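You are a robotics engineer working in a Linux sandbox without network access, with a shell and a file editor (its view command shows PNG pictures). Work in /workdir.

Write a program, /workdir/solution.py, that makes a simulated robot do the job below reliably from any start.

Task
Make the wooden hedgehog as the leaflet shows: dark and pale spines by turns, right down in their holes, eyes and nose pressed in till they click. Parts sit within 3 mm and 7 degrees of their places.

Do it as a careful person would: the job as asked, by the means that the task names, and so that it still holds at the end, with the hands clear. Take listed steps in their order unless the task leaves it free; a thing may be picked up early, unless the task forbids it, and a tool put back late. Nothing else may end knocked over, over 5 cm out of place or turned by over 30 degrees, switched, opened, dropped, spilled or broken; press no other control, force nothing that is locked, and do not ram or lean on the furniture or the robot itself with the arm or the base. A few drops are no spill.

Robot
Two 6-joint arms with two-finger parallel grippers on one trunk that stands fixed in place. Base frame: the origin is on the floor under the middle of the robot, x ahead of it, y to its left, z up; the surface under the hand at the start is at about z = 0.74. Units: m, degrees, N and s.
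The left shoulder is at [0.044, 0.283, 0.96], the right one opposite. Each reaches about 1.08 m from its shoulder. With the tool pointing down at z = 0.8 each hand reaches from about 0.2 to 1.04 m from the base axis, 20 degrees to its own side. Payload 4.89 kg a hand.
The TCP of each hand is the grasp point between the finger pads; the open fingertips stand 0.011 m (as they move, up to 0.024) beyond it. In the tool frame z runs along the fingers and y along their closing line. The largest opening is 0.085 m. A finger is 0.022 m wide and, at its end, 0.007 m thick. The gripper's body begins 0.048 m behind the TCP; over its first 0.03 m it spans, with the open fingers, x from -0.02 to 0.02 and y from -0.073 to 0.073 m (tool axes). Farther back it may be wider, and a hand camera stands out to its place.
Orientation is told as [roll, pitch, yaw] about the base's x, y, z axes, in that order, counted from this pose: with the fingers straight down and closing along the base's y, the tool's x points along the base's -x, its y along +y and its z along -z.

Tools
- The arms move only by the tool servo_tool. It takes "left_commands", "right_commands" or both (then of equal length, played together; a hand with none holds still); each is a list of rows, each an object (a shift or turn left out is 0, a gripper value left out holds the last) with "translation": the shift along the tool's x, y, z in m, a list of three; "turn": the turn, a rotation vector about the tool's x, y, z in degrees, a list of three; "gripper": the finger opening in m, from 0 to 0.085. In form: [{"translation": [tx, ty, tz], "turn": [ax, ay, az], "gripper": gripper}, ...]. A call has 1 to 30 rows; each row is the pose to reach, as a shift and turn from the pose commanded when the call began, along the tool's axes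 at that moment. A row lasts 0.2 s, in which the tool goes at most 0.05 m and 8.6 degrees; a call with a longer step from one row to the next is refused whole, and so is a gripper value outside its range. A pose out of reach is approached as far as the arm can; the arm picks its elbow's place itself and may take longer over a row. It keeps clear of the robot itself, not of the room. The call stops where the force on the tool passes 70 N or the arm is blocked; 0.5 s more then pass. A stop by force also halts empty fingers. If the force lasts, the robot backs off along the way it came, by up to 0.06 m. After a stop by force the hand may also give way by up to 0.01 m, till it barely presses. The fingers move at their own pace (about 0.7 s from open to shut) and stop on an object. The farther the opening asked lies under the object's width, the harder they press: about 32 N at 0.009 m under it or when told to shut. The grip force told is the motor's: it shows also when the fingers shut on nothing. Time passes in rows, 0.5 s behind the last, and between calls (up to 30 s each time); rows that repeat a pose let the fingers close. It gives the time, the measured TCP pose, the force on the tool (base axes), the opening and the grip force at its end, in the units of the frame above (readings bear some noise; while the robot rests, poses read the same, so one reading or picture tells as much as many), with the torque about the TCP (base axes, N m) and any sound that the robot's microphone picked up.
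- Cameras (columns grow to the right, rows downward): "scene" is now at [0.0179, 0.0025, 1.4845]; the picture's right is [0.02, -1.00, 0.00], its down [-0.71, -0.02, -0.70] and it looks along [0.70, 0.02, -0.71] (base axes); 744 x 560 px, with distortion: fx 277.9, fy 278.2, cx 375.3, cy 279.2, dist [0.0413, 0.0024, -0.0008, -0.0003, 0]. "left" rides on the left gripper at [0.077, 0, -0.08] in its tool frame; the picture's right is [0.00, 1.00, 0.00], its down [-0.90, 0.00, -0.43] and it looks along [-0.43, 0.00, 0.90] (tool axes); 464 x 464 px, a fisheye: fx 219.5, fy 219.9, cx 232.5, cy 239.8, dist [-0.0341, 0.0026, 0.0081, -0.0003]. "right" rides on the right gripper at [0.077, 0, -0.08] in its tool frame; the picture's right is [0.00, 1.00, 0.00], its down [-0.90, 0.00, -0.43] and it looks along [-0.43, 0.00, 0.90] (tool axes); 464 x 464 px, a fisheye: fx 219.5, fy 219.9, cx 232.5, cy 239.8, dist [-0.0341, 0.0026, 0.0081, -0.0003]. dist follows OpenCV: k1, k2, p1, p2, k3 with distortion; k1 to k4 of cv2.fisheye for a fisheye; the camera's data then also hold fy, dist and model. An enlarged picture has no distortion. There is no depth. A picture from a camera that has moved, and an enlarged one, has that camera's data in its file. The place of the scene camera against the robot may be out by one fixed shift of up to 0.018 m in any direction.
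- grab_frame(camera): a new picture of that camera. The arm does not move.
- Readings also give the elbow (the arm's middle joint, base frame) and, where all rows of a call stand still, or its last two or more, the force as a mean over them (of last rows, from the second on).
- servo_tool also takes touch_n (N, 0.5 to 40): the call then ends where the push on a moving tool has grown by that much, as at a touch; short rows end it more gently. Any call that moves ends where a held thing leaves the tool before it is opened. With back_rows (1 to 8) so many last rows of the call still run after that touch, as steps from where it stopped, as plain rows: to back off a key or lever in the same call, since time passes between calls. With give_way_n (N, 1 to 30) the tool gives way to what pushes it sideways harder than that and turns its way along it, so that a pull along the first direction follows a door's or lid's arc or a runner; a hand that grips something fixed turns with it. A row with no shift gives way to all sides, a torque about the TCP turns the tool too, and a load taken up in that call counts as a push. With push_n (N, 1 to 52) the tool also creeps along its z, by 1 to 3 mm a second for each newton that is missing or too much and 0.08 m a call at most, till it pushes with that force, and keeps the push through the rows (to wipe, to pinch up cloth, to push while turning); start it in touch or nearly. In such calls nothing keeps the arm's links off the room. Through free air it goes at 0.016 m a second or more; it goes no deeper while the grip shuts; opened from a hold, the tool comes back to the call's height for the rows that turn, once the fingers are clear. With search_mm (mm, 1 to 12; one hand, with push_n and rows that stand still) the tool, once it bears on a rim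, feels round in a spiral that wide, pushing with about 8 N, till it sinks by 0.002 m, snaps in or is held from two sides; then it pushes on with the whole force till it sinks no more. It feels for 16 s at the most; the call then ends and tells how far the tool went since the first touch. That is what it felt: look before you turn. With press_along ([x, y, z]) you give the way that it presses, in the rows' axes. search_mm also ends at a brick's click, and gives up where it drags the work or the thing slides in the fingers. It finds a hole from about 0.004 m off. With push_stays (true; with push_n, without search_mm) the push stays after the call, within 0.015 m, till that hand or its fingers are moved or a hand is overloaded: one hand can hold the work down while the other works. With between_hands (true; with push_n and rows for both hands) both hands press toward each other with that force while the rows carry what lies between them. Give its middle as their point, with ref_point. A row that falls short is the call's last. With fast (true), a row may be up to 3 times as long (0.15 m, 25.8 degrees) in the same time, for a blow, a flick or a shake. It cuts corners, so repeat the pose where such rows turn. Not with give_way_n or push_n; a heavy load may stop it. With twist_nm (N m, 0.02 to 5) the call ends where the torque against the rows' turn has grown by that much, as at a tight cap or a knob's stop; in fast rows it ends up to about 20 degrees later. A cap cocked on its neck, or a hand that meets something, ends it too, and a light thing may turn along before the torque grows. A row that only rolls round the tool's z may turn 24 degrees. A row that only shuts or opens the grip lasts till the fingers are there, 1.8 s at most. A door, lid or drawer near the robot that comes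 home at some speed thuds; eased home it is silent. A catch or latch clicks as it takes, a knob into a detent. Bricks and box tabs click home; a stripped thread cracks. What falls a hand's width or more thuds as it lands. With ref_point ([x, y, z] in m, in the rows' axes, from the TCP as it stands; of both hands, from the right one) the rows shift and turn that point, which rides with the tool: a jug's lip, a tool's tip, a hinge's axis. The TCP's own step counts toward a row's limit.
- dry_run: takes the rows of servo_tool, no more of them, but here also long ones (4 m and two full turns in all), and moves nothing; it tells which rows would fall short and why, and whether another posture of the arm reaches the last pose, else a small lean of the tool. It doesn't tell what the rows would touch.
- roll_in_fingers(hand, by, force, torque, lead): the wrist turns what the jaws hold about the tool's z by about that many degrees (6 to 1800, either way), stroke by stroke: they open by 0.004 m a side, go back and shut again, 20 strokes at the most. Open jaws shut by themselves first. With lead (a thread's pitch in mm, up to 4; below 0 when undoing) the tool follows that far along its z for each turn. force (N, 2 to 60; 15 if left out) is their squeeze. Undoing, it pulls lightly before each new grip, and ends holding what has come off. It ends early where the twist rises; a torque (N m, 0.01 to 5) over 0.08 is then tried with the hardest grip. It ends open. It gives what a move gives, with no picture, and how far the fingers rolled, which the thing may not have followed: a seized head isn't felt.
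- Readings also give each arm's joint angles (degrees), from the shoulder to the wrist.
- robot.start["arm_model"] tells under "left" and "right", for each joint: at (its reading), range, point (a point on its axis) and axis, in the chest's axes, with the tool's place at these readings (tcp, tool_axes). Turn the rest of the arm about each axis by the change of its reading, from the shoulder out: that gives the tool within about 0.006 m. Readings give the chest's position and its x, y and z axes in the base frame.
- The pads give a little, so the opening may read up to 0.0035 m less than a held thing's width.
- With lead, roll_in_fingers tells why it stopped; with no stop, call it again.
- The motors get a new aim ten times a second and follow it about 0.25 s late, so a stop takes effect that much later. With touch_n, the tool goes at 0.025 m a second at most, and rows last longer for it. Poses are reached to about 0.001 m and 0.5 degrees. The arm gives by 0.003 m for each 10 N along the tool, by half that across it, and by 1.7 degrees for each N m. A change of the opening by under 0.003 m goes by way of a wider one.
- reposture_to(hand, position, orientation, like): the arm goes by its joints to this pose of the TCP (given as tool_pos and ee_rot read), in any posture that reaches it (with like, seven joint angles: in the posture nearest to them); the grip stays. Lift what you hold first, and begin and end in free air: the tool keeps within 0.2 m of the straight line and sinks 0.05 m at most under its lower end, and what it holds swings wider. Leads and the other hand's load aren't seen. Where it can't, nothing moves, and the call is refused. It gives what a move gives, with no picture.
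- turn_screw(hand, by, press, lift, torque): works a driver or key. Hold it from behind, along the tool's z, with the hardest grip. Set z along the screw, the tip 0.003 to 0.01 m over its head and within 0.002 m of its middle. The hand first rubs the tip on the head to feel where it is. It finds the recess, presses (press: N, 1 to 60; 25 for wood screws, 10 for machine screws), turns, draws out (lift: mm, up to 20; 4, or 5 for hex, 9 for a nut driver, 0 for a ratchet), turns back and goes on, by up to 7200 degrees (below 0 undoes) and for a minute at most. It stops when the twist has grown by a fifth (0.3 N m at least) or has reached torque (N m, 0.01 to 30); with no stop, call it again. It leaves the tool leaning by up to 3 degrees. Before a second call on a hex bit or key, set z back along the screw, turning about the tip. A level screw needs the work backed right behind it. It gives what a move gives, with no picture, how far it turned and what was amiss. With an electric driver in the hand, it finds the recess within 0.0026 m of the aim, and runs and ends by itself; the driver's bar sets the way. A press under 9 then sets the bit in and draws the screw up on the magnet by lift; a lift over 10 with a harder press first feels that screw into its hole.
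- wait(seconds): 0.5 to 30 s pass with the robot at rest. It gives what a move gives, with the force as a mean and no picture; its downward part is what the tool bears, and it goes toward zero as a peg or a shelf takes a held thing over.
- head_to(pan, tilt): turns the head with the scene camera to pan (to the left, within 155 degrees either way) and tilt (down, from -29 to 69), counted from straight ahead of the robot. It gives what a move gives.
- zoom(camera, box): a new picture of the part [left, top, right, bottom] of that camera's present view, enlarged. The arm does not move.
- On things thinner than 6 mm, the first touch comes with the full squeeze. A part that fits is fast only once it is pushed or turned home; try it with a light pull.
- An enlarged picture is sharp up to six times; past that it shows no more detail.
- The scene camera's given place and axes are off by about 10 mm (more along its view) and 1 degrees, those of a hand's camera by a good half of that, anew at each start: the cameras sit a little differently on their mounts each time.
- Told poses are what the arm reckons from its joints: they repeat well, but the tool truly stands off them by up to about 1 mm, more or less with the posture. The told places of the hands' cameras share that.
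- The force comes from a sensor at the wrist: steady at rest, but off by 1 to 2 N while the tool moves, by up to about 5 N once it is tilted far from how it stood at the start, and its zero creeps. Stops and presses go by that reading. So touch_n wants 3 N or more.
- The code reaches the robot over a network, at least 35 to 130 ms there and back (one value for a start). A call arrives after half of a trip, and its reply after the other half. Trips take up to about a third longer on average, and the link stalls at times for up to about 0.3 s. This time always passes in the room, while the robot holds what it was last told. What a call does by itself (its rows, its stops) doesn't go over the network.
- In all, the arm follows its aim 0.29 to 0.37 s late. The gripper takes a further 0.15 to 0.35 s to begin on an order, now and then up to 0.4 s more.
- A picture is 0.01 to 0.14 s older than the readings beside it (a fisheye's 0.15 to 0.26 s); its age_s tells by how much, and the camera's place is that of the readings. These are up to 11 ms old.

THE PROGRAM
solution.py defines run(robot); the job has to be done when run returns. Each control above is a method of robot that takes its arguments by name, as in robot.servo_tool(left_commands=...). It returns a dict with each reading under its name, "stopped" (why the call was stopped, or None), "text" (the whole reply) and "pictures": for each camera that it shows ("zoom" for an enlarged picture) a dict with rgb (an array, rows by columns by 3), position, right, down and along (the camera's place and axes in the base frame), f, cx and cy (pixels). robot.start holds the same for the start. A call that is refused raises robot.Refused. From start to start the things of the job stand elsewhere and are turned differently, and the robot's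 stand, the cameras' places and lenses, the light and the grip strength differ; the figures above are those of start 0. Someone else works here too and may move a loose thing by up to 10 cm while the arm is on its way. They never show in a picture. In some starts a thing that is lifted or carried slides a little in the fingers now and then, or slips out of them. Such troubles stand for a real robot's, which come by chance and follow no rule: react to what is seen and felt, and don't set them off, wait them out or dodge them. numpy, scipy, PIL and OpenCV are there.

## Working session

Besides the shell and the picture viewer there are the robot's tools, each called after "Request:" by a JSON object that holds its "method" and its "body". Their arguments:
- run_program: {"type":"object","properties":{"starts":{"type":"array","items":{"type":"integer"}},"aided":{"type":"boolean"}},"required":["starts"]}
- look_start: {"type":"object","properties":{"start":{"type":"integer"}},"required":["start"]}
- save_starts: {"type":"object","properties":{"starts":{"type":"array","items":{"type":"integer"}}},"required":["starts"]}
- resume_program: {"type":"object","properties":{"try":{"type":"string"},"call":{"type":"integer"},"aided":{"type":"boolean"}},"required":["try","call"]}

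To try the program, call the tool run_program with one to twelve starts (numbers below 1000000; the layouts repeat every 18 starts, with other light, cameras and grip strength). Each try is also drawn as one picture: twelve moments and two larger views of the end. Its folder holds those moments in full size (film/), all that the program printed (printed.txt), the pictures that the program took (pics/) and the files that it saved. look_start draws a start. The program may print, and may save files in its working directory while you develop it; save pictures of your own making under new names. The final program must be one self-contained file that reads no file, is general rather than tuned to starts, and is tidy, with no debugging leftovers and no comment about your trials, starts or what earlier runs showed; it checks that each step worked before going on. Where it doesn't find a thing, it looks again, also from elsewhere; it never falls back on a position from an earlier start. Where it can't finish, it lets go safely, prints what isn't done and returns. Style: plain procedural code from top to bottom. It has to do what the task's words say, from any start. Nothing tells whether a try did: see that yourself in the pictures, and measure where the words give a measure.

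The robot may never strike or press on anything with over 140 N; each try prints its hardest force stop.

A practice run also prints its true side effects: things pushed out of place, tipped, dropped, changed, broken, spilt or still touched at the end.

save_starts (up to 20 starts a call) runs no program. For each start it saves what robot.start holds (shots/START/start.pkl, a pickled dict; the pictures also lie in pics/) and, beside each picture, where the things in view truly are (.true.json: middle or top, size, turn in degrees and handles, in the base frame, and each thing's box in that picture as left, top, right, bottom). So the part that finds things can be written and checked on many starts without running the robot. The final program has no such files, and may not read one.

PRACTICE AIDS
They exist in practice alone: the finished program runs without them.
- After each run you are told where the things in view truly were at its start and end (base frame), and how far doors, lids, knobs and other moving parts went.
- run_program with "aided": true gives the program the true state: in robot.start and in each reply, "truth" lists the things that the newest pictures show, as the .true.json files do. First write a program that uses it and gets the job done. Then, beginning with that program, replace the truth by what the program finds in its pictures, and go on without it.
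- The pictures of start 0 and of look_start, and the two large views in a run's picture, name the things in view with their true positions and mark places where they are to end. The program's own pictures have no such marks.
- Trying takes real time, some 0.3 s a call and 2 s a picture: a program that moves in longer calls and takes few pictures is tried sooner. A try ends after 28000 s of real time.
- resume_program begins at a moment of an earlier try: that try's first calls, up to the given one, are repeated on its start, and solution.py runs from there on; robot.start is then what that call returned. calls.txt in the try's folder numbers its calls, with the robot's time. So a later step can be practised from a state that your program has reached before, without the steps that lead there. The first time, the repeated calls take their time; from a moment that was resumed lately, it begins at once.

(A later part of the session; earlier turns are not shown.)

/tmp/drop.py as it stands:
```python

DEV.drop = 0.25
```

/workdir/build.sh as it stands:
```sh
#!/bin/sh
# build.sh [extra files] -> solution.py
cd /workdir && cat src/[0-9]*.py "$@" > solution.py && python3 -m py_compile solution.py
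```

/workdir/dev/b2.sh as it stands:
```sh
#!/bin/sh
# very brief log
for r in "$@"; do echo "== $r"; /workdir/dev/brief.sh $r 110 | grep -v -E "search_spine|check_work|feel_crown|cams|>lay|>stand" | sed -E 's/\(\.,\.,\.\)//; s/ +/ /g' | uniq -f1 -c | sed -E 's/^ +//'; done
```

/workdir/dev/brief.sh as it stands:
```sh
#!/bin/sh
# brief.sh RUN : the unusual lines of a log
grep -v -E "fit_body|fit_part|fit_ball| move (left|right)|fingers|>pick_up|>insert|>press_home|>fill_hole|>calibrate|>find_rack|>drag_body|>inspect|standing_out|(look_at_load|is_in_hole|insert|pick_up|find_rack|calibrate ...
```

```bash
cd /workdir && cat src/6a_find.py src/6b_loose.py
```

```text
# ---------------------------------------------------------------- finding things

def wide_views(hand):
    """Views of the table from high up, from one place after another."""
    for x, y in SURVEY_SPOTS:
        yield look_at(hand, np.array([x, y * SIDE[hand], 0]), 290, 400)


def view_middle(view):
    return on_plane(view, np.array(view.clear.shape) / 2, 0)


def search_body(view, centre, span):
    """The body's pose, if the view shows it anywhere within a span of that point."""
    rough, score = search_on_mat(view, body_cloud(), 0.7, centre, span, range(0, 360, 15))
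    if score < 0.25:
        return None
    known = view.hand in world.calibrated
    sight = camera_of(view)[0] - placed(rough, [10, 0, 20])
    for height in (0,) if known else (0, -14, 14, -28, 28):
        body = rough + np.r_[sight * height / sight[2], 0]
        for _ in range(2):
            body, quality, _ = fit_body([view], body, 3, 0.5 if known else 6)
        if quality > 0.7:
            return body
    return None


def find_body(hand):
    """Looks for the body where it was, then all over the table; tells whether it was found."""
    wide = wide_views(hand)
    while True:
        if world.body is not None:
            view = look_at(hand, placed(world.body, [5, 0, 30]), 130, 300)
            body = search_body(view, world.body, 90)
            if body is not None:
                world.body = body
                return True
        view = next(wide, None)
        if view is None:
            return False
        rough, score = search_on_mat(view, body_cloud(), 0.7, view_middle(view), 270, range(0, 360, 15))
        if score > 0.3:
            world.body = rough


def feel_crown(hand):
    """How much higher than thought the body's top is, by a touch of the shut fingers."""
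    tcp = placed(world.body, CROWN) + UP * FINGERTIP
    axes = max((tool_axes(yaw) for yaw in (0, -45, 45)),
               key=lambda axes: min(clearance(tcp[None], axes[None], 0, surroundings())[0], 10))
    if spare_reach(hand, tcp + 15 * UP, axes) < 5 or travel(hand, tcp + 15 * UP, axes, opening=0):
        return 0.0
    free = force_on(hand)[2]
    for depth in (2, 3.5, 5):
        move(hand, [(tcp - depth * UP, axes)], step=2, touch=8)
        push = force_on(hand)[2] - free
        if push > 2:
            break
    excess = tool_pose(hand)[0][2] - tcp[2] + push * PAD_GIVE
    shift(hand, 25 * UP)
    return excess if push > 2 and abs(excess) < 3 else 0.0


def calibrate(hand):
    """Finds how the hand's camera truly sits, and the mat's height, from views of the body and a touch."""
    camera, views, seen = world.camera[hand], [], []

    def misfit(unknown):
        rims = placed(unknown[:4], RIMS)
        gaps = [(project(view, rims, unknown[4:]) - pixels).ravel() for view, pixels in zip(views, seen)]
        return np.r_[np.concatenate(gaps), (camera.error + unknown[4:]) / [10, 10, 10, 1, 1, 1],
                     (world.origin[hand][2] + unknown[2] - TABLE_HEIGHT) / 4]

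    def adopt(body, nudge):
        camera.error = camera.error + nudge
        world.origin[hand] = world.origin[hand] + UP * body[2]
        world.body = body * [1, 1, 0, 1]

    for distance, yaw, pitch, bearing in CALIBRATION_VIEWS:
        views.append(look_at(hand, placed(world.body, [5, 0, 45]), 100, distance, yaw * SIDE[hand], pitch, bearing))
        body = search_body(views[-1], world.body, 54)
        if body is None:
            return False
        seen.append(project(views[-1], placed(body, RIMS)))
        solved = least_squares(misfit, np.r_[body, np.zeros(6)])
        if solved.fun.std() > 2.5:
            return False
        adopt(solved.x[:4], solved.x[4:])
    slack = np.diag([3, 3, 3, 0.5, 0.5, 0.5])
    body, quality, nudge = fit_body(views, world.body, 1, 3, slack)
    adopt(body, nudge)
    if quality > 0.7:
        world.origin[hand] = world.origin[hand] + UP * feel_crown(hand)
        body, quality, nudge = fit_body(views, world.body, 1, 0.01, slack)
        adopt(body, nudge)
    return quality > 0.7


def find_rack(hand, wide):
    """Notes the rack on a hand's side and the spines in it; tells whether there was one."""
    rough, score = search_on_mat(wide, rack_cloud(), 0.42, view_middle(wide), 150, (-12, 0, 12))
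    if score < 0.4:
        return False
    view = look_at(hand, rough[:3] + UP * RACK_HEIGHT, 110, 280)
    ways = ways_to_move(np.diag([3, 3, 0.5]), [UP * 2])
    motion, pieces = fit_shape([view], [(placed(rough, rack_cloud()), FROM_WOOD_TO_MAT)], rough[:3], ways,
                               (6, 2, 1), blockers_for(hand))
    if share_on_edges(pieces) < 0.5:
        return False
    rack = rough + [motion[0], motion[1], 0, motion[5]]
    board = np.median(look_up(view.light, project(view, rack_balls(rack)[:, :3])))
    feet = placed(rack, RACK_SLOTS)
    stems = project(view, feet[:, None] + np.arange(25, 70, 3)[:, None] * UP)
    kind = "dark" if np.median(look_up(view.light, stems)) < board - 0.65 else "pale"
    world.racks[kind] = rack
    world.parts += [make_part(kind, foot, UP) for foot in feet]
    return True


def disc(radius):
    return cv2.getStructuringElement(cv2.MORPH_ELLIPSE, (2 * round(radius) + 1,) * 2)


def map_table(views):
    """Notes the mat's bounds, and the leaflet and other things on it that must not be touched."""
    xs, ys = MAP_XS, MAP_YS
    cells = grid(xs, ys, [0]).reshape(len(xs), len(ys), 3)
    seen, mat, paper = np.zeros((3, len(xs), len(ys)), np.uint8)
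    own = [placed(world.body, body_cloud())] + [placed(rack, rack_cloud()) for rack in world.racks.values()]
    own += [part_shape(part)[1][0] for part in world.parts]
    for view in views:
        clear = view.clear.copy()
        for cloud in own:
            paint(view, clear, cloud, 0)
        clear, warmth, light = (look_up(image, project(view, cells))
                                for image in (cv2.erode(clear, disc(3)), view.warmth, view.light))
        green = clear & (warmth < 0.11)
        seen |= clear
        mat |= green
        paper |= clear & ~green & (warmth < 0.33) & (light > np.median(light[green > 0]))
    mat = cv2.morphologyEx(mat, cv2.MORPH_OPEN, disc(1))
    world.mat_from = np.array([xs[mat.sum(1) > 25][0], ys[mat.sum(0) > 15][0]])
    world.mat_to = np.array([xs[-1], ys[mat.sum(0) > 15][-1]])
    stuff = seen & ~mat & (room_on_mat(cells) > 6)
    stuff = cv2.morphologyEx(stuff, cv2.MORPH_OPEN, disc(3))
    paper = cv2.morphologyEx(cv2.morphologyEx(paper, cv2.MORPH_OPEN, disc(1)), cv2.MORPH_CLOSE, disc(14))
    inward = cv2.distanceTransform(1 - mat, cv2.DIST_L2, 3) * MAP_PITCH
    cells[..., 2] = np.where(cv2.dilate(paper, disc(4)), np.minimum(1.3 * inward, CLUTTER_HEIGHT), CLUTTER_HEIGHT)
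    keep = stuff - cv2.erode(stuff, disc(1))
    keep[::3, ::3] = 1
    world.clutter = balls(cells[(keep & stuff & (inward < 80)) > 0], 4.0)
    world.foreign = stuff


def map_cell(points):
    return (points[..., 1::-1] - [MAP_YS[0], MAP_XS[0]]) / MAP_PITCH


def room_on_mat(points):
    """How far points lie within the mat's edges."""
    return np.minimum(points[..., :2] - world.mat_from, world.mat_to - points[..., :2]).min(-1)


# ---------------------------------------------------------------- finding loose parts

def hand_for(point):
    return "left" if point[1] > 0 else "right"


def hand_near(point):
    """The hand that is nearer to a point at the moment."""
    return min(HANDS, key=lambda hand: length(tool_pose(hand)[0] - point))


def may_hold_a_part(points):
    """Which points are on the mat near the kit, and not on someone else's things."""
    kit = np.array([pose[:2] for pose in [*world.racks.values(), world.body]])
    near = length(points[..., None, :2] - kit).min(-1) < 300
    return near & (room_on_mat(points) > -20) & (look_up(world.foreign, map_cell(points)) == 0)


def bead_score(view, kind):
    """From 0 to 1, how much each pixel looks like the middle of such a bead that is not yet known."""
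    radius = RADIUS[kind] * pixels_per_mm(view, view.target)
    if kind == "nose":
        likely = np.clip((view.warmth - 0.6) / 0.3, 0, 1)
    else:
        around = cv2.morphologyEx(view.light, cv2.MORPH_CLOSE, np.ones((int(4 * radius),) * 2))
        likely = all_of((around - view.light) / 0.35, -view.light / 0.3, (view.warmth - 0.04) / 0.08,
                        (0.5 - view.warmth) / 0.12, (0.19 - view.yellow) / 0.1)
    likely = np.where(view.clear, likely, 0.5).astype(np.float32)
    discs = [disc(share * radius).astype(np.float32) for share in (0.85, 1.2, 1.7)]
    inner, middle, outer = (cv2.filter2D(likely, -1, kernel) for kernel in discs)
    score = (inner / discs[0].sum() - 1.5 * (outer - middle) / (discs[2].sum() - discs[1].sum())) * view.clear
    for part in known_parts():
        paint(view, score, part_shape(part)[1][0], 0)
    return score


def spot_beads(view, kind, least):
    """The places where a view seems to show a bead that is not yet known, the likeliest first."""
    score = bead_score(view, kind)
    places = []
    while score.max() > least:
        pixel = cv2.minMaxLoc(score)[3]
        cv2.circle(score, pixel, int(2 * RADIUS[kind] * pixels_per_mm(view, view.target)), 0, -1)
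        places.append(on_plane(view, np.array(pixel), max(view.target[2], 10)))
    return [place for place in places if may_hold_a_part(place)]


def all_of(*degrees):
    return np.clip(degrees, 0, 1).prod(0)


def spine_colour(view, kind):
    """From 0 to 1, how much each pixel looks like a spine of that wood that is not yet known."""
    if kind == "pale":
        likely = all_of((view.yellow - 0.55 * view.warmth - 0.06) / 0.08, (view.warmth - 0.15) / 0.1)
    else:
        on_body = np.zeros(view.light.shape, np.float32)
        paint(view, on_body, placed(world.body, body_cloud()), 1)
        likely = all_of((-view.light - 0.4) / (0.35 + 0.75 * on_body), (view.warmth - 0.3) / 0.15)
    likely = cv2.morphologyEx(likely.astype(np.float32), cv2.MORPH_CLOSE, disc(1.5 * pixels_per_mm(view, view.target)))
    likely[view.clear == 0] = UNSEEN
    for part in known_parts():
        paint(view, likely, np.concatenate([cloud for cloud, _ in part_shape(part)]), UNSEEN)
    return cv2.GaussianBlur(likely, (0, 0), 0.6 * pixels_per_mm(view, view.target))


def search_spine(views, kind):
    """The likeliest place of a stray spine in some views, and how likely it is (0 to 1).

    Many poses are tried at random; the best are kept and varied less and less."""
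    stations = np.array([2, 9, 16, 23, 30, 38, 46, 54, 62, 69, 74])
    radii = np.interp(stations, *SPINE_PROFILE.T)
    along = np.r_[np.tile(stations, 4), -2.5, SPINE_LENGTH + 2.5] - THICKEST_AT[kind]
    aside = np.r_[radii - 1.5, 1.5 - radii, radii + 1.5, -1.5 - radii, 0, 0]
    weights = np.r_[np.full(22, 1 / 22), np.full(24, -0.8 / 24)]
    colours = [spine_colour(view, kind) for view in views]
    pixels = np.argwhere(cv2.erode(colours[0], disc(2 * pixels_per_mm(views[0], views[0].target))) > 0.5)[:, ::-1]
    pixels = pixels[may_hold_a_part(on_plane(views[0], pixels, 6))]
    if not len(pixels):
        return None, 0.0
    chance = np.random.default_rng(0)
    lying = chance.choice([0, 0, RACK_BED], 12000)
    upright, anyhow = chance.uniform(0, 100, 3000), chance.uniform(0, 100, 12000)
    heights = np.r_[lying, upright, anyhow] + RADIUS[kind]
    middles = on_plane(views[0], chance.choice(pixels, len(heights)), heights)
    axes = chance.normal(size=middles.shape)
    axes[:len(lying), 2] = 0
    axes[len(lying):-len(anyhow)] = UP
    for spread in (4, 3, 2.5, 2, 1.5, 1, 0.7, 0):
        axes = unit(axes)
        lowest = middles[:, 2] + np.minimum(axes[:, 2] * along.min(), axes[:, 2] * along.max())
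        match, side_on = 0.0, 0.0
        for view, likely in zip(views, colours):
            across = np.cross(axes, unit(middles - camera_of(view)[0]))
            points = middles[:, None] + axes[:, None] * along[:, None] + unit(across)[:, None] * aside[:, None]
            match += look_up(likely, project(view, points), UNSEEN) @ weights / len(views)
            side_on += length(across) * len(views) / 0.6
        scores = match * np.minimum(side_on, 1) + np.minimum(np.minimum(lowest + 3, middles[:, 2] - 5), 0) / 20
        best = np.repeat(np.argsort(-scores)[:200], 20)
        middles = middles[best] + chance.normal(0, spread / 2, (len(best), 3))
        axes = axes[best] + chance.normal(0, spread / 40, (len(best), 3))
    return part_around(kind, middles[0], axes[0]), scores.max()


def look_twice(hand, point, radius):
    """Two close views of a point, from well apart, from where the least stands in front of it."""
    things = obstacles()
    towards = things[:, :3] - point
    choices = grid((0, -45, 45, -90, 90), (-15, 0, 15, 35))
    sights = np.array([-tool_axes(yaw, pitch) @ sight_line(15) for yaw, pitch in choices])
    along = sights @ towards.T
    gaps = np.sqrt(length(towards) ** 2 - along ** 2 + 1e-6) - things[:, 3]
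    merit = np.where(along > 8, gaps, 99).min(1).clip(None, radius / 3) - abs(choices[:, 0]) / 60 + 5 * sights[:, 2]
    for _ in range(2):
        best = merit.argmax()
        yield look_at(hand, point, radius, 220, *choices[best])
        merit[angle_between(sights, sights[best]) < 24] = -99


def crossing(first, second):
    """The point where two rays pass each other, and by how much they miss."""
    ranges = np.linalg.lstsq(np.c_[first[1], -second[1]], second[0] - first[0], rcond=None)[0]
    a, b = (place + direction * far for (place, direction), far in zip((first, second), ranges))
    return (a + b) / 2, length(a - b)


def floor_under(point):
    """The height of the mat or rack under a point."""
    within = [(abs((point - rack[:3]) @ spin(rack[3]))[:2] < RACK_HALF).all() for rack in world.racks.values()]
    return RACK_BED * any(within)


def all_blockers(hand, skip_step=None):
    solids = [rack_balls(rack) for rack in world.racks.values()] + [body_balls(world.body, [])]
    return np.concatenate([blockers_for(hand, skip_step), np.concatenate(solids) + [0, 0, -3, 1]])


def inspect_bead(hand, kind, near):
    """Looks closely at what seemed to be a bead; gives its place, or None if it is none."""
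    views, rays = [], []
    for view in look_twice(hand, near, 38):
        views.append(view)
        rays.append([ray_through(view, project(view, place)) for place in spot_beads(view, kind, 0.3)[:3]])
        if not rays[-1]:
            return None
    middle, miss = min((crossing(*pair) for pair in product(*rays)), key=lambda met: met[1] + length(met[0] - near) / 10)
    if miss > 5 or not floor_under(middle) < middle[2] < 90:
        return None
    blockers = all_blockers(hand)
    bead, quality = fit_ball(views, part_around(kind, middle, UP), np.diag([1.5, 1.5, 3]), blockers)
    middle = middle_of(bead)
    if quality < 0.6:
        return None
    floor = floor_under(middle)
    if abs(middle[2] - floor - THICKEST_AT[kind]) < 3.5:
        return make_part(kind, np.r_[middle[:2], floor], UP)
    ways = ways_to_move(np.eye(3) * 0.3, [UP * 8])
    lying, stem, _ = max((fit_part(views, lying_part(kind, middle - UP * RADIUS[kind], heading), ways, 2, blockers)
                          for heading in ring(UP, 24)), key=lambda fit: fit[1])
    if middle[2] > floor + RADIUS[kind] + 4.5:
        return lying if stem > 0.7 else bead
    return at_rest(lying) if stem > 0.5 else part_around(kind, np.r_[middle[:2], floor + RADIUS[kind]], -UP)


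def at_rest(part):
    """Sets a part that seems to lie on the mat or a rack right onto it."""
    for height in (0, RACK_BED):
        rest = lying_part(part.kind, np.r_[middle_of(part)[:2], height], unit(part.axis * [1, 1, 0]))
        if length(middle_of(rest) - middle_of(part)) < 4 and angle_between(rest.axis, part.axis) < 5:
            return rest
    return part


def inspect_spine(hand, kind, near):
    """Looks closely at what seemed to be a spine; gives its place, or None if it is none."""
    views = list(look_twice(hand, near, 70))
    spine, score = search_spine(views, kind)
    if score < 0.35:
        return None
    ways = ways_to_move(np.eye(3) * 2, ring(spine.axis, 4)[:2] * 3)
    spine, _, quality = fit_part(views, spine, ways, 4, all_blockers(hand))
    return at_rest(spine) if quality > 0.7 and may_hold_a_part(middle_of(spine)) else None


def notice_part(view, kind):
    """Looks closer at what seems to be a part not yet known; tells whether one was found."""
    if kind in SPINES:
        spine, score = search_spine([view], kind)
        places = [spine.foot + spine.axis * SPINE_LENGTH / 2] if score > 0.55 else []
    else:
        places = spot_beads(view, kind, 0.42)[:3]
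    for near in places:
        part = (inspect_spine if kind in SPINES else inspect_bead)(hand_for(near), kind, near)
        if part and all(length(middle_of(part) - middle_of(other)) > 8 for other in known_parts()):
            world.parts.insert(0, part)
            return True
    return False


def is_missing(kind):
    return sum(part.kind == kind for part in known_parts()) + world.given_up.count(kind) < COUNT[kind]


def search_views(near):
    """Views all over the kit's part of the mat, from a point outward: from above, then aslant."""
    middle = np.mean(list(world.racks.values()), axis=0)
    spots = grid(middle[0] + np.array([-90, 40]), middle[1] + np.arange(-2, 3) * 135, [0])
    spots = [near * [1, 1, 0]] + sorted(spots, key=lambda spot: length(spot - near))
    rounds = [(spots[:5], 0, 10), (spots[:3], 70, -15), (spots[:3], -70, -15), (spots[5:], 0, 10), (spots[1:], 0, -15)]
    for some, yaw, pitch in rounds:
        for spot in some:
            yield look_at(hand_for(spot), spot, 125, 300, yaw, pitch, 12)


def find_missing(kind):
    """Searches till all parts of a kind are known, or gives up those that are nowhere to be seen."""
    if is_missing(kind):
        find_body(hand_near(world.body[:3]))
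        for view in search_views(world.last_seen[kind]):
            while notice_part(view, kind):
                if not is_missing(kind):
                    return
    while is_missing(kind):
        world.given_up.append(kind)


def survey():
    """Finds the body, the racks and the beads; tells whether the work can begin."""
    wide = {}
    for hand in HANDS:
        if not any(find_body(hand) and calibrate(hand) for _ in range(3)):
            return False
        world.calibrated.add(hand)
        wide[hand] = next((view for view in wide_views(hand) if find_rack(hand, view)), None)
    if len(world.racks) < 2:
        return False
    map_table(wide.values())
    for kind, hands in (("nose", HANDS[::-1]), ("eye", HANDS)):
        for hand in hands:
            while is_missing(kind) and notice_part(wide[hand], kind):
                pass
    world.last_seen = dict.fromkeys(COUNT, world.body[:3])
    return True
```

```bash
cd /workdir && cat src/7_hand.py src/8_body.py src/9_run.py
```

```text
# ---------------------------------------------------------------- handling parts

def forget(part):
    world.parts = [other for other in world.parts if other is not part]
    world.last_seen[part.kind] = middle_of(part)


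def still_holds(hand):
    """Whether the fingers still have their part; notes where it was lost, or that a spine slid to its taper."""
    held, radius = world.held[hand], opening_of(hand) / 2
    if held and radius < 1.2:
        world.last_seen[held.kind] = tool_pose(hand)[0]
        world.held[hand] = None
    elif held and held.kind in SPINES and held.axis[2] < -0.8 and radius < 5.4:
        station = np.interp(radius, *SPINE_PROFILE[:4:-1, ::-1].T)
        slide = station + (held.foot[2] - FINGERTIP) / held.axis[2]
        if slide > 6:
            held.foot -= held.axis * slide
    return world.held[hand] is not None


def second_look(hand, part):
    """A part's place as seen from just above it, or None if it is not there."""
    view = take_view(hand, middle_of(part) + part.axis * (10 if part.kind in SPINES else 0), 45 if part.kind in SPINES else 20)
    blockers = blockers_for(hand, skip_part=part)
    if part.kind not in SPINES:
        found, quality = fit_ball([view], part, np.eye(3)[:2] * 1.5, blockers)
    elif is_lying(part):
        found, _, quality = fit_part([view], part, ways_to_move(np.eye(3)[:2] * 1.5, [UP * 2]), 4, blockers)
    else:
        ways = ways_to_move(np.eye(3)[:2] * 0.8, np.eye(3)[:2] * 2.5)
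        found, _, quality = fit_part([view], part, ways, 5, blockers, pivot=part.foot + 8 * part.axis)
    return found if quality > 0.45 else None


def pick_up(plan):
    """Takes up the plan's part; tells whether the hand holds it."""
    hand, part, grasp, kind = plan.hand, plan.part, plan.grasp, plan.part.kind
    out = way_out(part)
    reach = plan.axes @ middle_of(grasp)
    hover = 62 if kind in SPINES and not is_lying(part) else 30
    if travel(hand, middle_of(part) - reach + out * hover, plan.axes, opening=pick_opening(grasp)):
        return False
    found = second_look(hand, part)
    forget(part)
    if found is None:
        return False
    tcp = middle_of(found) - reach
    if not move(hand, [(tcp + out * (hover - 6), plan.axes), (tcp, plan.axes)], step=5, touch=6):
        set_fingers(hand, 0)
    if not min(grip_width(grasp), 2 * RADIUS[kind]) - 2.5 < opening_of(hand) < grip_width(grasp) + 2:
        set_fingers(hand, pick_opening(grasp))
        shift(hand, out * hover, step=15)
        return False
    held = in_tool(found, *tool_pose(hand))
    middle, axis = middle_of(held), held.axis
    middle[1] = middle_of(grasp)[1]
    if kind in SPINES:
        axis[1] = grasp.axis[1]
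    world.held[hand] = part_around(kind, middle, axis)
    tcp, axes = aimed_pose(hand)
    move(hand, [(tcp + out * rise, axes) for rise in (3, 9, 18, 30, CLEAR_RISE[kind] + 8)], step=25)
    return still_holds(hand)


def side_views(hand, point):
    """The watching hand's view of a point over the body, set true by how it sees the body."""
    other = OTHER[hand]
    if not is_at(other, watching_pose(other)):
        return []
    middle = placed(world.body, [0, 0, 30])
    reference = take_view(other, middle, 90)
    blot_out(reference, hand)
    ways = ways_to_move(camera=np.diag([0.5, 0.5, 1, 0.25, 0.25, 0.15]))
    motion, pieces = fit_shape([reference], body_shape(world.body), middle, ways, (6, 2, 1), blockers_for(hand))
    if share_on_edges(pieces) < 0.55:
        return []
    view = take_view(other, point, 30)
    view.nudge = motion[6:]
    blot_out(view, hand)
    return [view]


def look_at_load(hand):
    """Measures how the part lies in the fingers now; tells whether it could be made out."""
    tcp, axes = tool_pose(hand)
    part = in_room(world.held[hand], tcp, axes)
    x, y, z = axes.T
    if part.kind in SPINES:
        views = [take_view(hand, part.foot + part.axis * SPINE_LENGTH / 2, 42)]
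        ways = ways_to_move([x * 1.0, y * 0.5, part.axis * 2.5], [np.cross(y, part.axis) * 2.5, y * 2.5])
        guesses = [make_part(part.kind, part.foot + part.axis * slide, part.axis) for slide in (0, -7, 7, 14)]
    else:
        views = [take_view(hand, middle_of(part), 18)]
        ways = ways_to_move([x * 0.7, y * 0.5, z * 0.7], [np.cross(y, part.axis) * 3, y * 4])
        guesses = [part]
    fits = (fit_part(views, guess, ways, 4, np.zeros((0, 4))) for guess in guesses)
    part, _, _ = max(fits, key=lambda fit: min(fit[2], 0.88))
    part, tenon, head = fit_part(views + side_views(hand, part.foot), part, ways, 3, blockers_for(hand, load=False))
    made_out = tenon > 0.45 or part.kind in SPINES and head > 0.45
    if made_out:
        world.held[hand] = in_tool(part, tcp, axes)
    return made_out


def track_body(views):
    """Renews the body's pose; tells whether it still lies about as it did."""
    body, quality, _ = fit_body(views, world.body * [1, 1, 0, 1], 2, 0.5)
    if quality > 0.6:
        world.body = body
    return quality > 0.6


def lined_up(hand, foot, axis):
    """The tool pose, nearest to the present one, that gives the held part this foot and axis."""
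    axes = aimed_pose(hand)[1]
    axes = swing(axes @ world.held[hand].axis, axis) @ axes
    return foot - axes @ world.held[hand].foot, axes


def sink(hand, rim, axis, depths):
    """Moves the held part's foot through these depths under a rim; tells whether it struck something."""
    return move(hand, [lined_up(hand, rim - axis * depth, axis) for depth in depths], step=4, touch=14)


def enter(hand, rim, axis):
    """Begins the held part into a hole, yielding to the rim's push; gives where the hole was felt, or None."""
    free = force_on(hand)
    for first in (-12, -4.5, -4.5):
        struck = sink(hand, rim, axis, (first, -3, -1.5, 0, 1.5, 3, ENTRY_DEPTH))
        push = force_on(hand) - free
        if not still_holds(hand):
            break
        if not struck and push @ axis < (3.5 if world.held[hand].kind in SPINES else 2.5):
            return rim
        move(hand, [lined_up(hand, rim + axis * 5, axis)], step=4)
        rim = rim + unit(push - axis * (push @ axis))
    return None


def lower_into(hand, rim, axis, depth):
    """Lowers a spine to the bottom of a hole, or a bead's stem into its mouth; tells whether it did."""
    free = force_on(hand)
    rim = enter(hand, rim, axis)
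    if rim is None or world.held[hand].kind not in SPINES:
        return rim is not None
    for beyond in (2.5, 4.5, 6.5):
        if sink(hand, rim, axis, (depth + beyond - 3, depth + beyond)) or (force_on(hand) - free) @ axis > 4:
            return (rim - in_room(world.held[hand], *tool_pose(hand)).foot) @ axis > depth - 2.5
    return False


def let_go(hand, out):
    held = in_room(world.held[hand], *tool_pose(hand))
    set_fingers(hand, release_opening(world.held[hand]))
    world.held[hand] = None
    world.last_seen[held.kind] = middle_of(held)
    tcp, axes = aimed_pose(hand)
    move(hand, [(tcp + out * rise, axes) for rise in (4, 12, 0.8 * CLEAR_RISE[held.kind])], step=20)


def carry_over(hand, place):
    """Brings the held part over a place; gives the tool's pose for putting it there, or None."""
    held = world.held[hand]
    pose = best_pose(hand, held, place, release_opening(held), obstacles())
    if pose.merit < 0:
        return None
    stopped = travel(hand, pose.tcp + way_out(place) * CLEAR_RISE[held.kind], pose.axes)
    return pose if still_holds(hand) and not stopped else None


def stand_up(hand, place):
    """Stands the held spine in a rack's slot, or the held bead on the mat; tells whether it did."""
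    depth = SLOT_DEPTH if place.kind in SPINES else 0
    rim = place.foot + UP * depth
    pose = carry_over(hand, place)
    if pose is None:
        return False
    for aside in (0, 2, -2):
        move(hand, [lined_up(hand, rim + UP * 19, UP)], step=20)
        if not still_holds(hand):
            return False
        look_at_load(hand)
        if not depth:
            move(hand, [lined_up(hand, rim + UP * rise, UP) for rise in (4, 2, 1, 0, -1)], step=4, touch=4)
        if not depth or lower_into(hand, rim + np.cross(pose.axes[:, 1], UP) * aside, UP, depth):
            let_go(hand, UP)
            world.parts.insert(0, place)
            return True
    shift(hand, UP * 60, step=15)
    return False


def lay_down(hand, tcp, axes):
    """Lowers the hand till its part or its fingers touch the mat, and lets go; tells whether it did."""
    travel(hand, tcp + UP * 15, axes)
    if not still_holds(hand):
        return False
    move(hand, [(tcp - UP * (REST_GAP + 0.5), axes)], step=2.5, touch=4)
    let_go(hand, UP)
    return True


def set_aside(hand):
    """Frees the hand of whatever it still holds, standing it up if it can."""
    if still_holds(hand):
        for place in standing_places(world.held[hand].kind)[:2]:
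            if stand_up(hand, place) or not still_holds(hand):
                return
        spot = max(free_spots(), key=lambda spot: min(spare_reach(hand, spot + 100 * UP, FINGERS_DOWN), 20))
        load = part_balls(world.held[hand])
        lay_down(hand, spot + UP * (max((load[:, 2] + load[:, 3]).max(), FINGERTIP + 1) + REST_GAP), FINGERS_DOWN)


def looking_height(hand, rim, axis):
    """The least height over a hole at which no spine hides the held part's foot from the other hand."""
    tcp, axes = tool_pose(OTHER[hand])
    camera = tcp + axes @ world.camera[OTHER[hand]].place
    spines = blockers_for(hand, load=False) + [0, 0, 0, 2]
    for height in (19, 28, 37, 46):
        if not hidden(camera, (rim + axis * (height + 4))[None], spines)[0]:
            break
    return height


def insert(hand, step):
    """Puts the held part into a step's hole and lets go; tells whether it did."""
    kind = KINDS[step]
    for aside in (0, 0, 1.5, -1.5, 0):
        pose = carry_over(hand, entry_place(step))
        if pose is None:
            return False
        if not track_body([take_view(hand, placed(world.body, [0, 0, 30]), 95)]):
            if not find_body(hand) or not still_holds(hand):
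                return False
            continue
        rim, axis = hole_place(step, world.body)
        move(hand, [lined_up(hand, rim + axis * looking_height(hand, rim, axis), axis)], step=20)
        if not still_holds(hand):
            return False
        if track_body([take_view(hand, rim, 60)]) and look_at_load(hand):
            rim, axis = hole_place(step, world.body)
            if lower_into(hand, rim + np.cross(pose.axes[:, 1], axis) * aside, axis, HOLE_DEPTH[kind]):
                let_go(hand, axis)
                return True
        shift(hand, axis * ((pose.tcp - tool_pose(hand)[0]) @ axis + CLEAR_RISE[kind]), step=15)
        if not still_holds(hand):
            return False
    return False


def standing_out(views, step):
    """How far a step's part stands out of its seat; None if it is not seen in its hole."""
    seat = seated_part(step, world.body)
    blockers = all_blockers(views[0].hand, step)
    across = ring(seat.axis, 4)[:2]
    if seat.kind in SPINES:
        ways = ways_to_move([*across * 0.3, seat.axis * 3], across * 2.5)
        found, _, quality = fit_part(views, seat, ways, 5, blockers, pivot=seat.foot + 8 * seat.axis)
    else:
        found, quality = fit_ball(views, seat, np.array([*across * 0.2, seat.axis * 2.5]), blockers)
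    return (found.foot - seat.foot) @ seat.axis if quality > 0.6 else None


def is_in_hole(hand, step):
    """Looks whether a step's part stands in its hole: from where the hand is, then from elsewhere."""
    middle = middle_of(seated_part(step, world.body))
    for view in chain([take_view(hand, middle, 55)], look_twice(hand, middle, 65)):
        track_body([view])
        if standing_out([view], step) is not None:
            return True
    return False


def press_home(step):
    """Presses on a part with the shut fingertips; tells whether it clicked, or was home already."""
    seat = seated_part(step, world.body)
    things = obstacles(without_step=step)
    bite, along = (0, SPINE_LENGTH - THICKEST_AT[seat.kind]) if seat.kind in SPINES else (-RADIUS[seat.kind], 0)
    choices = [(best_pose(hand, make_grasp(seat.kind, lean, offset, bite, along=along), seat, 0, things), hand,
                lean / 5 + abs(offset) / 5 + 3 * (hand != hand_near(seat.foot)))
               for hand, lean, offset in product(HANDS, (0, 10, 20), (-4, 0, 4))]
    pose, hand, _ = max(choices, key=lambda choice: choice[0].merit - choice[2])
    if pose.merit < 0 or travel(hand, pose.tcp + seat.axis * 22, pose.axes, opening=20):
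        return False
    if not track_body([take_view(hand, middle_of(seat), 70)]):
        find_body(hand)
        return False
    tcp = pose.tcp + seated_part(step, world.body).foot - seat.foot
    set_fingers(hand, 0)
    clicks, free = world.clicks, force_on(hand)
    for first, last in ((8, -5), (-6, -9)):
        move(hand, [(tcp + seat.axis * rise, pose.axes) for rise in range(first, last - 1, -1)], step=5, touch=25)
        if world.clicks > clicks:
            break
    firm = (force_on(hand) - free) @ seat.axis > 10 and (tool_pose(hand)[0] - tcp) @ seat.axis < 0.5
    shift(hand, seat.axis * 35, step=15)
    all_clicked = world.clicks >= sum(KINDS[other] not in SPINES for other in world.filled)
    return world.clicks > clicks or firm and (all_clicked or seat.kind in SPINES)


# ---------------------------------------------------------------- bringing the body within reach
# The body is too wide and smooth for the fingers, so it is led by its nose. It then moves like a
# barrow: along its own length, or round the place where its weight rests.

AMPLE_REACH, AMPLE_ROOM = 15.0, 90.0
BEARABLE_SHORTFALL = 30.0  # a leaning grasp makes up for this much
RESTING_POINT = np.array([30.0, 0.0, 0.0])
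NOSE_OPENING = 2 * RADIUS["nose"] + PICK_GAP
NOSE_GRIP = 2 * RADIUS["nose"] - 4
STROKES = {"left": (0, 10), "right": (0, -10), "ahead": (-12, 0), "back": (12, 0)}


def reach_for_holes(body):
    """The least reach that the arms have to spare at the spine holes that are still empty."""
    spare = 100.0
    for kind, rack in world.racks.items():
        hand = hand_for(rack)
        steps = [step for step in range(len(STEPS)) if KINDS[step] == kind and step not in world.filled]
        if steps:
            rims, outs = hole_place(steps, body)
            axes = swing(UP, outs) @ tool_axes(-20 * SIDE[hand])
            spare = min(spare, spare_reach(hand, rims + outs * (40 + CLEAR_RISE[kind]), axes).min())
    return spare


def after_stroke(body, stroke):
    along, about = STROKES[stroke]
    rest = placed(body, RESTING_POINT + [along, 0, 0])
    return np.r_[rest - spin(body[3] + about) @ RESTING_POINT, body[3] + about]


def nose_grips():
    """Tool poses that hold the nose from both sides, in the body's axes, each with its room."""
    origin = np.zeros(4)
    nose = middle_of(seated_part(NOSE_STEP, origin))
    choices = grid((0, 180), (-20, -10, 0, 10, 20), (-10, 0, 10), (-6, 6))
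    axes = np.array([turn([roll, pitch, 0]) @ tool_axes(yaw) for yaw, pitch, roll, _ in choices])
    tcp = nose - np.array([a @ [offset, 0, FINGERTIP - 4.5] for a, offset in zip(axes, choices[:, 3])])
    room = clearance(tcp, axes, NOSE_OPENING, body_balls(origin, set(world.filled) - {NOSE_STEP}))
    good = room > min(0.5, room.max() - 0.5)
    return tcp[good], axes[good], room[good]


def grips_at(body, grips):
    return placed(body, grips[0]), spin(body[3]) @ grips[1]


def usable_grips(body, grips, things, margin):
    """For each hand, which of the grips it can take with a margin of reach and room."""
    tcp, axes = grips_at(body, grips)
    usable = np.array([spare_reach(hand, tcp + 25 * UP, axes) > 4 * margin for hand in HANDS])
    return usable & (usable.any() and clearance(tcp, axes, NOSE_OPENING, things, 100) > margin)


def shortfall(body, strays):
    """What a place of the body lacks in reach, in room from the mat's edge and in room from stray parts."""
    outline = placed(body, body_outline())
    gaps = [length(outline - middle_of(part)).min() for part in strays]
    return (max(AMPLE_REACH - reach_for_holes(body), 0) + max(10 - room_on_mat(outline).min(), 0)
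            + max(AMPLE_ROOM - min(gaps, default=AMPLE_ROOM), 0))


def plan_drag(grips, strays):
    """The cheapest strokes that bring the body to a place that lacks nothing, or else little."""
    things = surroundings()
    tall = things[things[:, 2] > 30]
    blocked = np.zeros((len(MAP_XS), len(MAP_YS)), np.uint8)
    for ball in things:
        cv2.circle(blocked, tuple(int(v) for v in np.rint(map_cell(ball))), 1, 1, -1)
    cells = grid(MAP_XS, MAP_YS).reshape(*blocked.shape, 2)
    free = np.minimum(cv2.distanceTransform(1 - blocked, cv2.DIST_L2, 5) * MAP_PITCH, room_on_mat(cells) + 15)
    queue, visited, best = [(0.0, [], 0.0, world.body)], set(), (np.inf, [])
    while queue and len(visited) < 9000 and queue[0][0] / 2 < best[0]:
        cost, strokes, room_before, body = heapq.heappop(queue)
        key = (*np.rint(placed(body, RESTING_POINT)[:2] / 12), round(wrap(body[3] - world.body[3]) / 10), *strokes[-1:])
        room = min(look_up(free, map_cell(placed(body, body_outline()))).min(), 10)
        if key in visited or room < room_before - 0.5:
            continue
        visited.add(key)
        if strokes and not usable_grips(body, grips, tall, 4).any():
            continue
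        best = min(best, (shortfall(body, strays) + cost / 2, strokes))
        for stroke in STROKES:
            effort = 1 if strokes[-1:] == [stroke] else 7
            heapq.heappush(queue, (cost + effort, strokes + [stroke], room, after_stroke(body, stroke)))
    return best[1]


def drag_body(strokes, grips):
    """Leads the body through the first of these strokes, as many as one grip allows; tells whether it did."""
    count = next((index for index, stroke in enumerate(strokes) if stroke != strokes[0]), len(strokes))
    bodies = [world.body]
    for stroke in strokes[:min(count, 4 if strokes[0] == "back" else 10)]:
        bodies.append(after_stroke(bodies[-1], stroke))
    tcp, axes = map(np.array, zip(*(grips_at(body, grips) for body in bodies)))
    usable = [usable_grips(body, grips, surroundings(), 2) for body in bodies]
    choices = []
    for hand, lasting in zip(HANDS, np.cumprod(usable, axis=0).sum(0)):
        merit = (10 * lasting + np.minimum(spare_reach(hand, tcp, axes).min(0), 40) / 20 + np.minimum(grips[2], 2)
                 - angle_between(grips[1][:, :, 2], -UP) / 15 - abs(wrist_yaw(hand, axes)).max(0) / 100)
        choices.append((merit.max(), hand, merit.argmax(), lasting[merit.argmax()]))
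    _, hand, grip, lasting = max(choices)
    if lasting < 2 or travel(hand, tcp[0, grip] + 28 * UP, axes[0, grip], opening=NOSE_OPENING):
        return False
    body, quality, _ = fit_body([take_view(hand, placed(world.body, [-30, 0, 30]), 70)], world.body, 2)
    if quality < 0.45:
        return False
    place, aim = (poses[grip] for poses in grips_at(body * [1, 1, 0, 1], grips))
    if not move(hand, [(place + 20 * UP, aim), (place, aim)], step=4, touch=6):
        set_fingers(hand, NOSE_GRIP)
    gripped = abs(opening_of(hand) - 2 * RADIUS["nose"]) < 2
    if gripped:
        move(hand, list(zip(tcp[1:lasting, grip] + place - tcp[0, grip], axes[1:lasting, grip])), step=5, touch=12)
    set_fingers(hand, NOSE_OPENING)
    shift(hand, 30 * UP, step=15)
    return gripped


def move_body(strays):
    """Slides and turns the body till the arms can get at its holes and at stray parts, looking after each stroke."""
    outcomes = []
    while (NOSE_STEP in world.filled and shortfall(world.body, strays) > BEARABLE_SHORTFALL
           and len(outcomes) < 14 and outcomes[-2:] != [False, False]):
        grips = nose_grips()
        strokes = plan_drag(grips, strays)
        if not strokes:
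            break
        outcomes.append(drag_body(strokes, grips))
        find_body(hand_near(world.body[:3]))
    if outcomes and not press_home(NOSE_STEP):
        world.not_home.add(NOSE_STEP)


# ---------------------------------------------------------------- the job

def carry_out(plan, step, entry):
    """Makes one planned move; tells whether the part got to where it should."""
    if not pick_up(plan):
        return False
    if plan.target is entry:
        done = insert(plan.hand, step) and is_in_hole(plan.hand, step)
    elif is_lying(plan.target):
        done = lay_down(plan.hand, plan.put.tcp, plan.put.axes)
    else:
        done = stand_up(plan.hand, plan.target)
    set_aside(plan.hand)
    return done


def fill_hole(step):
    """Gets a step's part into its hole, whatever befalls it on the way; tells whether it is in."""
    kind = KINDS[step]
    world.setbacks = 0
    for _ in range(8):
        find_missing(kind)
        entry = entry_place(step)
        stock = [part for part in world.parts if part.kind == kind]
        if stock and length(middle_of(stock[0]) - middle_of(entry)) < 5:
            forget(stock[0])
            return True
        plan = plan_toward(stock, entry)
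        if plan is None:
            strays = list(filter(is_lying, stock))
            move_body(strays)
            for part in strays:
                forget(part)
            return False
        if not carry_out(plan, step, entry):
            world.setbacks += 1
        elif plan.target is entry:
            return True
    return False


def open_steps():
    return [step for step in range(len(STEPS)) if step not in world.filled or step in world.not_home]


def reopen_if_gone(step):
    if not is_in_hole(hand_near(world.body[:3]), step):
        world.filled.remove(step)
        world.not_home.discard(step)


def take_step(step):
    """Fills a step's hole if it is empty, and presses its part home if that is due."""
    if step not in world.filled and fill_hole(step):
        world.filled.append(step)
        if KINDS[step] not in SPINES:
            world.not_home.add(step)
    if step in world.not_home:
        if press_home(step):
            world.not_home.remove(step)
        else:
            reopen_if_gone(step)


def build():
    """Takes the leaflet's steps that are still open, in their order, each up to three times."""
    tried = []
    while steps := [step for step in open_steps() if tried.count(step) < 3]:
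        tried.append(steps[0])
        take_step(steps[0])
        if steps[0] == NOSE_STEP and NOSE_STEP not in open_steps():
            move_body([])


def check_work():
    """Looks at the hedgehog from all round, and opens again the steps whose parts are gone or stand out."""
    hand = hand_near(world.body[:3])
    find_body(hand)
    views = [look_at(hand, placed(world.body, [0, 0, 55]), 115, 260, yaw, pitch) for yaw, pitch in CHECKING_VIEWS]
    track_body(views)
    for step in list(world.filled):
        excess = standing_out(views, step)
        if excess is None:
            reopen_if_gone(step)
        elif excess > 2:
            world.not_home.add(step)


def begin(robot):
    world.__dict__.update(
        robot=robot, reading=robot.start, chance=np.random.default_rng(0), setbacks=0, clicks=0, calibrated=set(), held=dict.fromkeys(HANDS),
        origin={hand: UP * TABLE_HEIGHT for hand in HANDS}, aim={hand: SimpleNamespace() for hand in HANDS},
        body=None, racks={}, parts=[], clutter=np.zeros((0, 4)), last_seen={}, given_up=[], filled=[], not_home=set())
    world.camera = {hand: read_mount(hand) for hand in HANDS}
    for hand in HANDS:
        note_aim(hand, *tool_pose(hand), 1)


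def report():
    faults = [f"{KINDS[step]} part {step + 1} is not " + ("pressed home" if step in world.filled else "in its hole")
              for step in open_steps()]
    print("Not done: " + "; ".join(faults) if faults else "The hedgehog is built.")


def run(robot):
    begin(robot)
    if survey():
        for _ in range(3):
            world.given_up.clear()
            build()
            check_work()
            if not open_steps():
                break
    else:
        print("The body and the two racks could not be found.")
    for hand in HANDS:
        wait_at(hand, parking_pose(hand))
    report()
```

```bash
cd /workdir && echo 'DEV.drop = 0.15' > /tmp/drop.py && ./build.sh dev/log.py /tmp/drop.py
```

```text
(no output)
```

Request:
{"method": "run_program", "body": {"starts": [20,33,26,22], "aided": true}}

```text
start 20: the program ran to its end; ended at 735 s after 435 calls; force stops 0; side effects: none; picture: runs/022_start20/film.png
truly, at the start (base frame, m): hedgehog body middle [0.721, -0.044, 0.77], turned 66.0 degrees; walnut spine middle [0.74, 0.145, 0.782], turned -90.0 degrees; maple spine middle [0.74, -0.225, 0.782], turned -90.0 degrees; walnut spine middle [0.74, 0.105, 0.782], turned -90.0 degrees; maple spine middle [0.74, -0.265, 0.782], turned -90.0 degrees; walnut spine middle [0.782, 0.145, 0.782], turned -90.0 degrees; maple spine middle [0.782, -0.225, 0.782], turned -90.0 degrees; walnut spine middle [0.782, 0.105, 0.782], turned -90.0 degrees; maple spine middle [0.782, -0.265, 0.782], turned -90.0 degrees; walnut spine middle [0.824, 0.145, 0.782], turned -90.0 degrees; maple spine middle [0.824, -0.225, 0.782], turned -90.0 degrees; walnut spine middle [0.824, 0.105, 0.782], turned -90.0 degrees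; maple spine middle [0.824, -0.265, 0.782], turned -90.0 degrees; glass eye middle [0.654, 0.209, 0.75], turned -105.0 degrees; glass eye middle [0.646, 0.087, 0.75], turned -21.0 degrees; glass nose middle [0.617, -0.168, 0.752], turned 43.0 degrees
truly, at the end (base frame, m): hedgehog body middle [0.734, 0.008, 0.77], turned 160.0 degrees; walnut spine middle [0.751, 0.033, 0.813], turned -167.0 degrees; maple spine middle [0.702, -0.017, 0.815], turned -89.0 degrees; walnut spine middle [0.731, -0.022, 0.813], turned -79.0 degrees; maple spine middle [0.742, 0.005, 0.819], turned -121.0 degrees; walnut spine middle [0.714, 0.016, 0.823], turned -64.0 degrees; maple spine middle [0.686, 0.026, 0.819], turned -121.0 degrees; walnut spine middle [0.677, -0.006, 0.812], turned -92.0 degrees; maple spine middle [0.726, 0.048, 0.815], turned 177.0 degrees; walnut spine middle [0.699, 0.055, 0.812], turned -111.0 degrees; maple spine middle [0.675, 0.058, 0.802], turned -166.0 degrees; walnut spine middle [0.663, 0.034, 0.807], turned -96.0 degrees; maple spine middle [0.656, 0.008, 0.802], turned -100.0 degrees; glass eye middle [0.766, -0.017, 0.777], turned 44.0 degrees; glass eye middle [0.774, 0.007, 0.777], turned -3.0 degrees; glass nose middle [0.798, -0.016, 0.769], turned -67.0 degrees
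The hedgehog is built.
END filled 15 views 163 robot 734s real 1128s

start 33: the program ran to its end; ended at 1036 s after 556 calls; force stops 0; side effects: none; picture: runs/022_start33/film.png
truly, at the start (base frame, m): hedgehog body middle [0.741, 0.053, 0.77], turned 26.0 degrees; walnut spine middle [0.74, 0.195, 0.782], turned -90.0 degrees; maple spine middle [0.74, -0.175, 0.782], turned -90.0 degrees; walnut spine middle [0.74, 0.155, 0.782], turned -90.0 degrees; maple spine middle [0.74, -0.215, 0.782], turned -90.0 degrees; walnut spine middle [0.782, 0.195, 0.782], turned -90.0 degrees; maple spine middle [0.782, -0.175, 0.782], turned -90.0 degrees; walnut spine middle [0.782, 0.155, 0.782], turned -90.0 degrees; maple spine middle [0.782, -0.215, 0.782], turned -90.0 degrees; walnut spine middle [0.824, 0.195, 0.782], turned -90.0 degrees; maple spine middle [0.824, -0.175, 0.782], turned -90.0 degrees; walnut spine middle [0.824, 0.155, 0.782], turned -90.0 degrees; maple spine middle [0.824, -0.215, 0.782], turned -90.0 degrees; glass eye middle [0.651, 0.207, 0.75], turned -42.0 degrees; glass eye middle [0.606, 0.224, 0.75], turned -41.0 degrees; glass nose middle [0.63, -0.237, 0.752], turned 164.0 degrees
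truly, at the end (base frame, m): hedgehog body middle [0.728, -0.02, 0.77], turned 130.0 degrees; walnut spine middle [0.711, -0.045, 0.813], turned -15.0 degrees; maple spine middle [0.688, -0.026, 0.815], turned -124.0 degrees; walnut spine middle [0.756, -0.007, 0.813], turned -67.0 degrees; maple spine middle [0.734, -0.027, 0.819], turned -123.0 degrees; walnut spine middle [0.714, -0.004, 0.823], turned -69.0 degrees; maple spine middle [0.696, 0.019, 0.819], turned -146.0 degrees; walnut spine middle [0.672, -0.004, 0.812], turned -173.0 degrees; maple spine middle [0.741, 0.018, 0.815], turned -36.0 degrees; walnut spine middle [0.722, 0.039, 0.812], turned -95.0 degrees; maple spine middle [0.702, 0.053, 0.802], turned -17.0 degrees; walnut spine middle [0.68, 0.038, 0.807], turned 49.0 degrees; maple spine middle [0.661, 0.019, 0.802], turned -130.0 degrees; glass eye middle [0.763, -0.042, 0.777], turned 135.0 degrees; glass eye middle [0.743, -0.058, 0.777], turned 81.0 degrees; glass nose middle [0.772, -0.073, 0.769], turned -73.0 degrees
The hedgehog is built.
END filled 15 views 187 robot 1036s real 1451s

start 26: the program ran to its end; ended at 1717 s after 810 calls; force stops 0; side effects: wj eye0 on the floor; picture: runs/022_start26/film.png
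truly, at the start (base frame, m): hedgehog body middle [0.835, -0.015, 0.77], turned -84.0 degrees; walnut spine middle [0.79, 0.195, 0.782], turned -90.0 degrees; maple spine middle [0.79, -0.175, 0.782], turned -90.0 degrees; walnut spine middle [0.79, 0.155, 0.782], turned -90.0 degrees; maple spine middle [0.79, -0.215, 0.782], turned -90.0 degrees; walnut spine middle [0.832, 0.195, 0.782], turned -90.0 degrees; maple spine middle [0.832, -0.175, 0.782], turned -90.0 degrees; walnut spine middle [0.832, 0.155, 0.782], turned -90.0 degrees; maple spine middle [0.832, -0.215, 0.782], turned -90.0 degrees; walnut spine middle [0.874, 0.195, 0.782], turned -90.0 degrees; maple spine middle [0.874, -0.175, 0.782], turned -90.0 degrees; walnut spine middle [0.874, 0.155, 0.782], turned -90.0 degrees; maple spine middle [0.874, -0.215, 0.782], turned -90.0 degrees; glass eye middle [0.748, 0.274, 0.744], turned -8.0 degrees; glass eye middle [0.676, 0.226, 0.75], turned 23.0 degrees; glass nose middle [0.665, -0.134, 0.752], turned -143.0 degrees
truly, at the end (base frame, m): hedgehog body middle [0.732, -0.035, 0.77], turned 142.0 degrees; walnut spine middle [0.719, -0.063, 0.813], turned -37.0 degrees; maple spine middle [0.694, -0.049, 0.815], turned 57.0 degrees; walnut spine middle [0.756, -0.017, 0.813], turned -55.0 degrees; maple spine middle [0.739, -0.041, 0.819], turned -116.0 degrees; walnut spine middle [0.715, -0.022, 0.823], turned -75.0 degrees; maple spine middle [0.692, -0.004, 0.819], turned -134.0 degrees; walnut spine middle [0.674, -0.031, 0.812], turned -72.0 degrees; maple spine middle [0.737, 0.005, 0.815], turned -24.0 degrees; walnut spine middle [0.714, 0.02, 0.812], turned -128.0 degrees; maple spine middle [0.691, 0.031, 0.802], turned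 -6.0 degrees; walnut spine middle [0.672, 0.012, 0.807], turned -114.0 degrees; maple spine middle [0.658, -0.011, 0.802], turned -115.0 degrees; glass eye middle [0.485, 0.112, 0.005], turned 49.0 degrees; glass eye middle [0.754, -0.069, 0.777], turned -24.0 degrees; glass nose middle [0.786, -0.078, 0.769], turned -22.0 degrees
Not done: eye part 2 is not in its hole
END filled 14 views 294 robot 1717s real 2248s

start 22: the program ran to its end; ended at 642 s after 399 calls; force stops 0; side effects: none; picture: runs/022_start22/film.png
truly, at the start (base frame, m): hedgehog body middle [0.722, 0.009, 0.77], turned 173.0 degrees; walnut spine middle [0.74, 0.195, 0.782], turned -90.0 degrees; maple spine middle [0.74, -0.175, 0.782], turned -90.0 degrees; walnut spine middle [0.74, 0.155, 0.782], turned -90.0 degrees; maple spine middle [0.74, -0.215, 0.782], turned -90.0 degrees; walnut spine middle [0.782, 0.195, 0.782], turned -90.0 degrees; maple spine middle [0.782, -0.175, 0.782], turned -90.0 degrees; walnut spine middle [0.782, 0.155, 0.782], turned -90.0 degrees; maple spine middle [0.782, -0.215, 0.782], turned -90.0 degrees; walnut spine middle [0.824, 0.195, 0.782], turned -90.0 degrees; maple spine middle [0.824, -0.175, 0.782], turned -90.0 degrees; walnut spine middle [0.824, 0.155, 0.782], turned -90.0 degrees; maple spine middle [0.824, -0.215, 0.782], turned -90.0 degrees; glass eye middle [0.614, 0.242, 0.75], turned -117.0 degrees; glass eye middle [0.648, 0.147, 0.75], turned 165.0 degrees; glass nose middle [0.647, -0.138, 0.752], turned 144.0 degrees
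truly, at the end (base frame, m): hedgehog body middle [0.722, 0.009, 0.77], turned 173.0 degrees; walnut spine middle [0.726, -0.022, 0.813], turned -114.0 degrees; maple spine middle [0.697, -0.023, 0.815], turned -78.0 degrees; walnut spine middle [0.732, 0.037, 0.813], turned -152.0 degrees; maple spine middle [0.73, 0.007, 0.819], turned -120.0 degrees; walnut spine middle [0.701, 0.011, 0.823], turned -51.0 degrees; maple spine middle [0.671, 0.015, 0.819], turned -113.0 degrees; walnut spine middle [0.669, -0.018, 0.812], turned -48.0 degrees; maple spine middle [0.705, 0.046, 0.815], turned -172.0 degrees; walnut spine middle [0.677, 0.047, 0.812], turned -103.0 degrees; maple spine middle [0.653, 0.044, 0.802], turned -155.0 degrees; walnut spine middle [0.647, 0.017, 0.807], turned 102.0 degrees; maple spine middle [0.646, -0.009, 0.802], turned -101.0 degrees; glass eye middle [0.759, -0.008, 0.777], turned -134.0 degrees; glass eye middle [0.762, 0.017, 0.777], turned -169.0 degrees; glass nose middle [0.79, 0.001, 0.769], turned 15.0 degrees
The hedgehog is built.
END filled 15 views 153 robot 642s real 1015s
```

```bash
cd /workdir && dev/b2.sh runs/022_start20 runs/022_start33 runs/022_start22 | cut -c1-150 | grep -v -E ">pick_up|pick_up -> True|>insert|insert -> True|look_at_load.*True|is_in_hole.*True" | head -150; grep -c INJECTED runs/022_*/log.txt
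```

```text
== runs/022_start20
== runs/022_start33
== runs/022_start22
runs/022_start20/log.txt:0
runs/022_start22/log.txt:3
runs/022_start26/log.txt:3
runs/022_start33/log.txt:7grep: /workdir/runs/runs/022_start20/log.txt: No such file or directory
grep: /workdir/runs/runs/022_start33/log.txt: No such file or directory
grep: /workdir/runs/runs/022_start22/log.txt: No such file or directory
```

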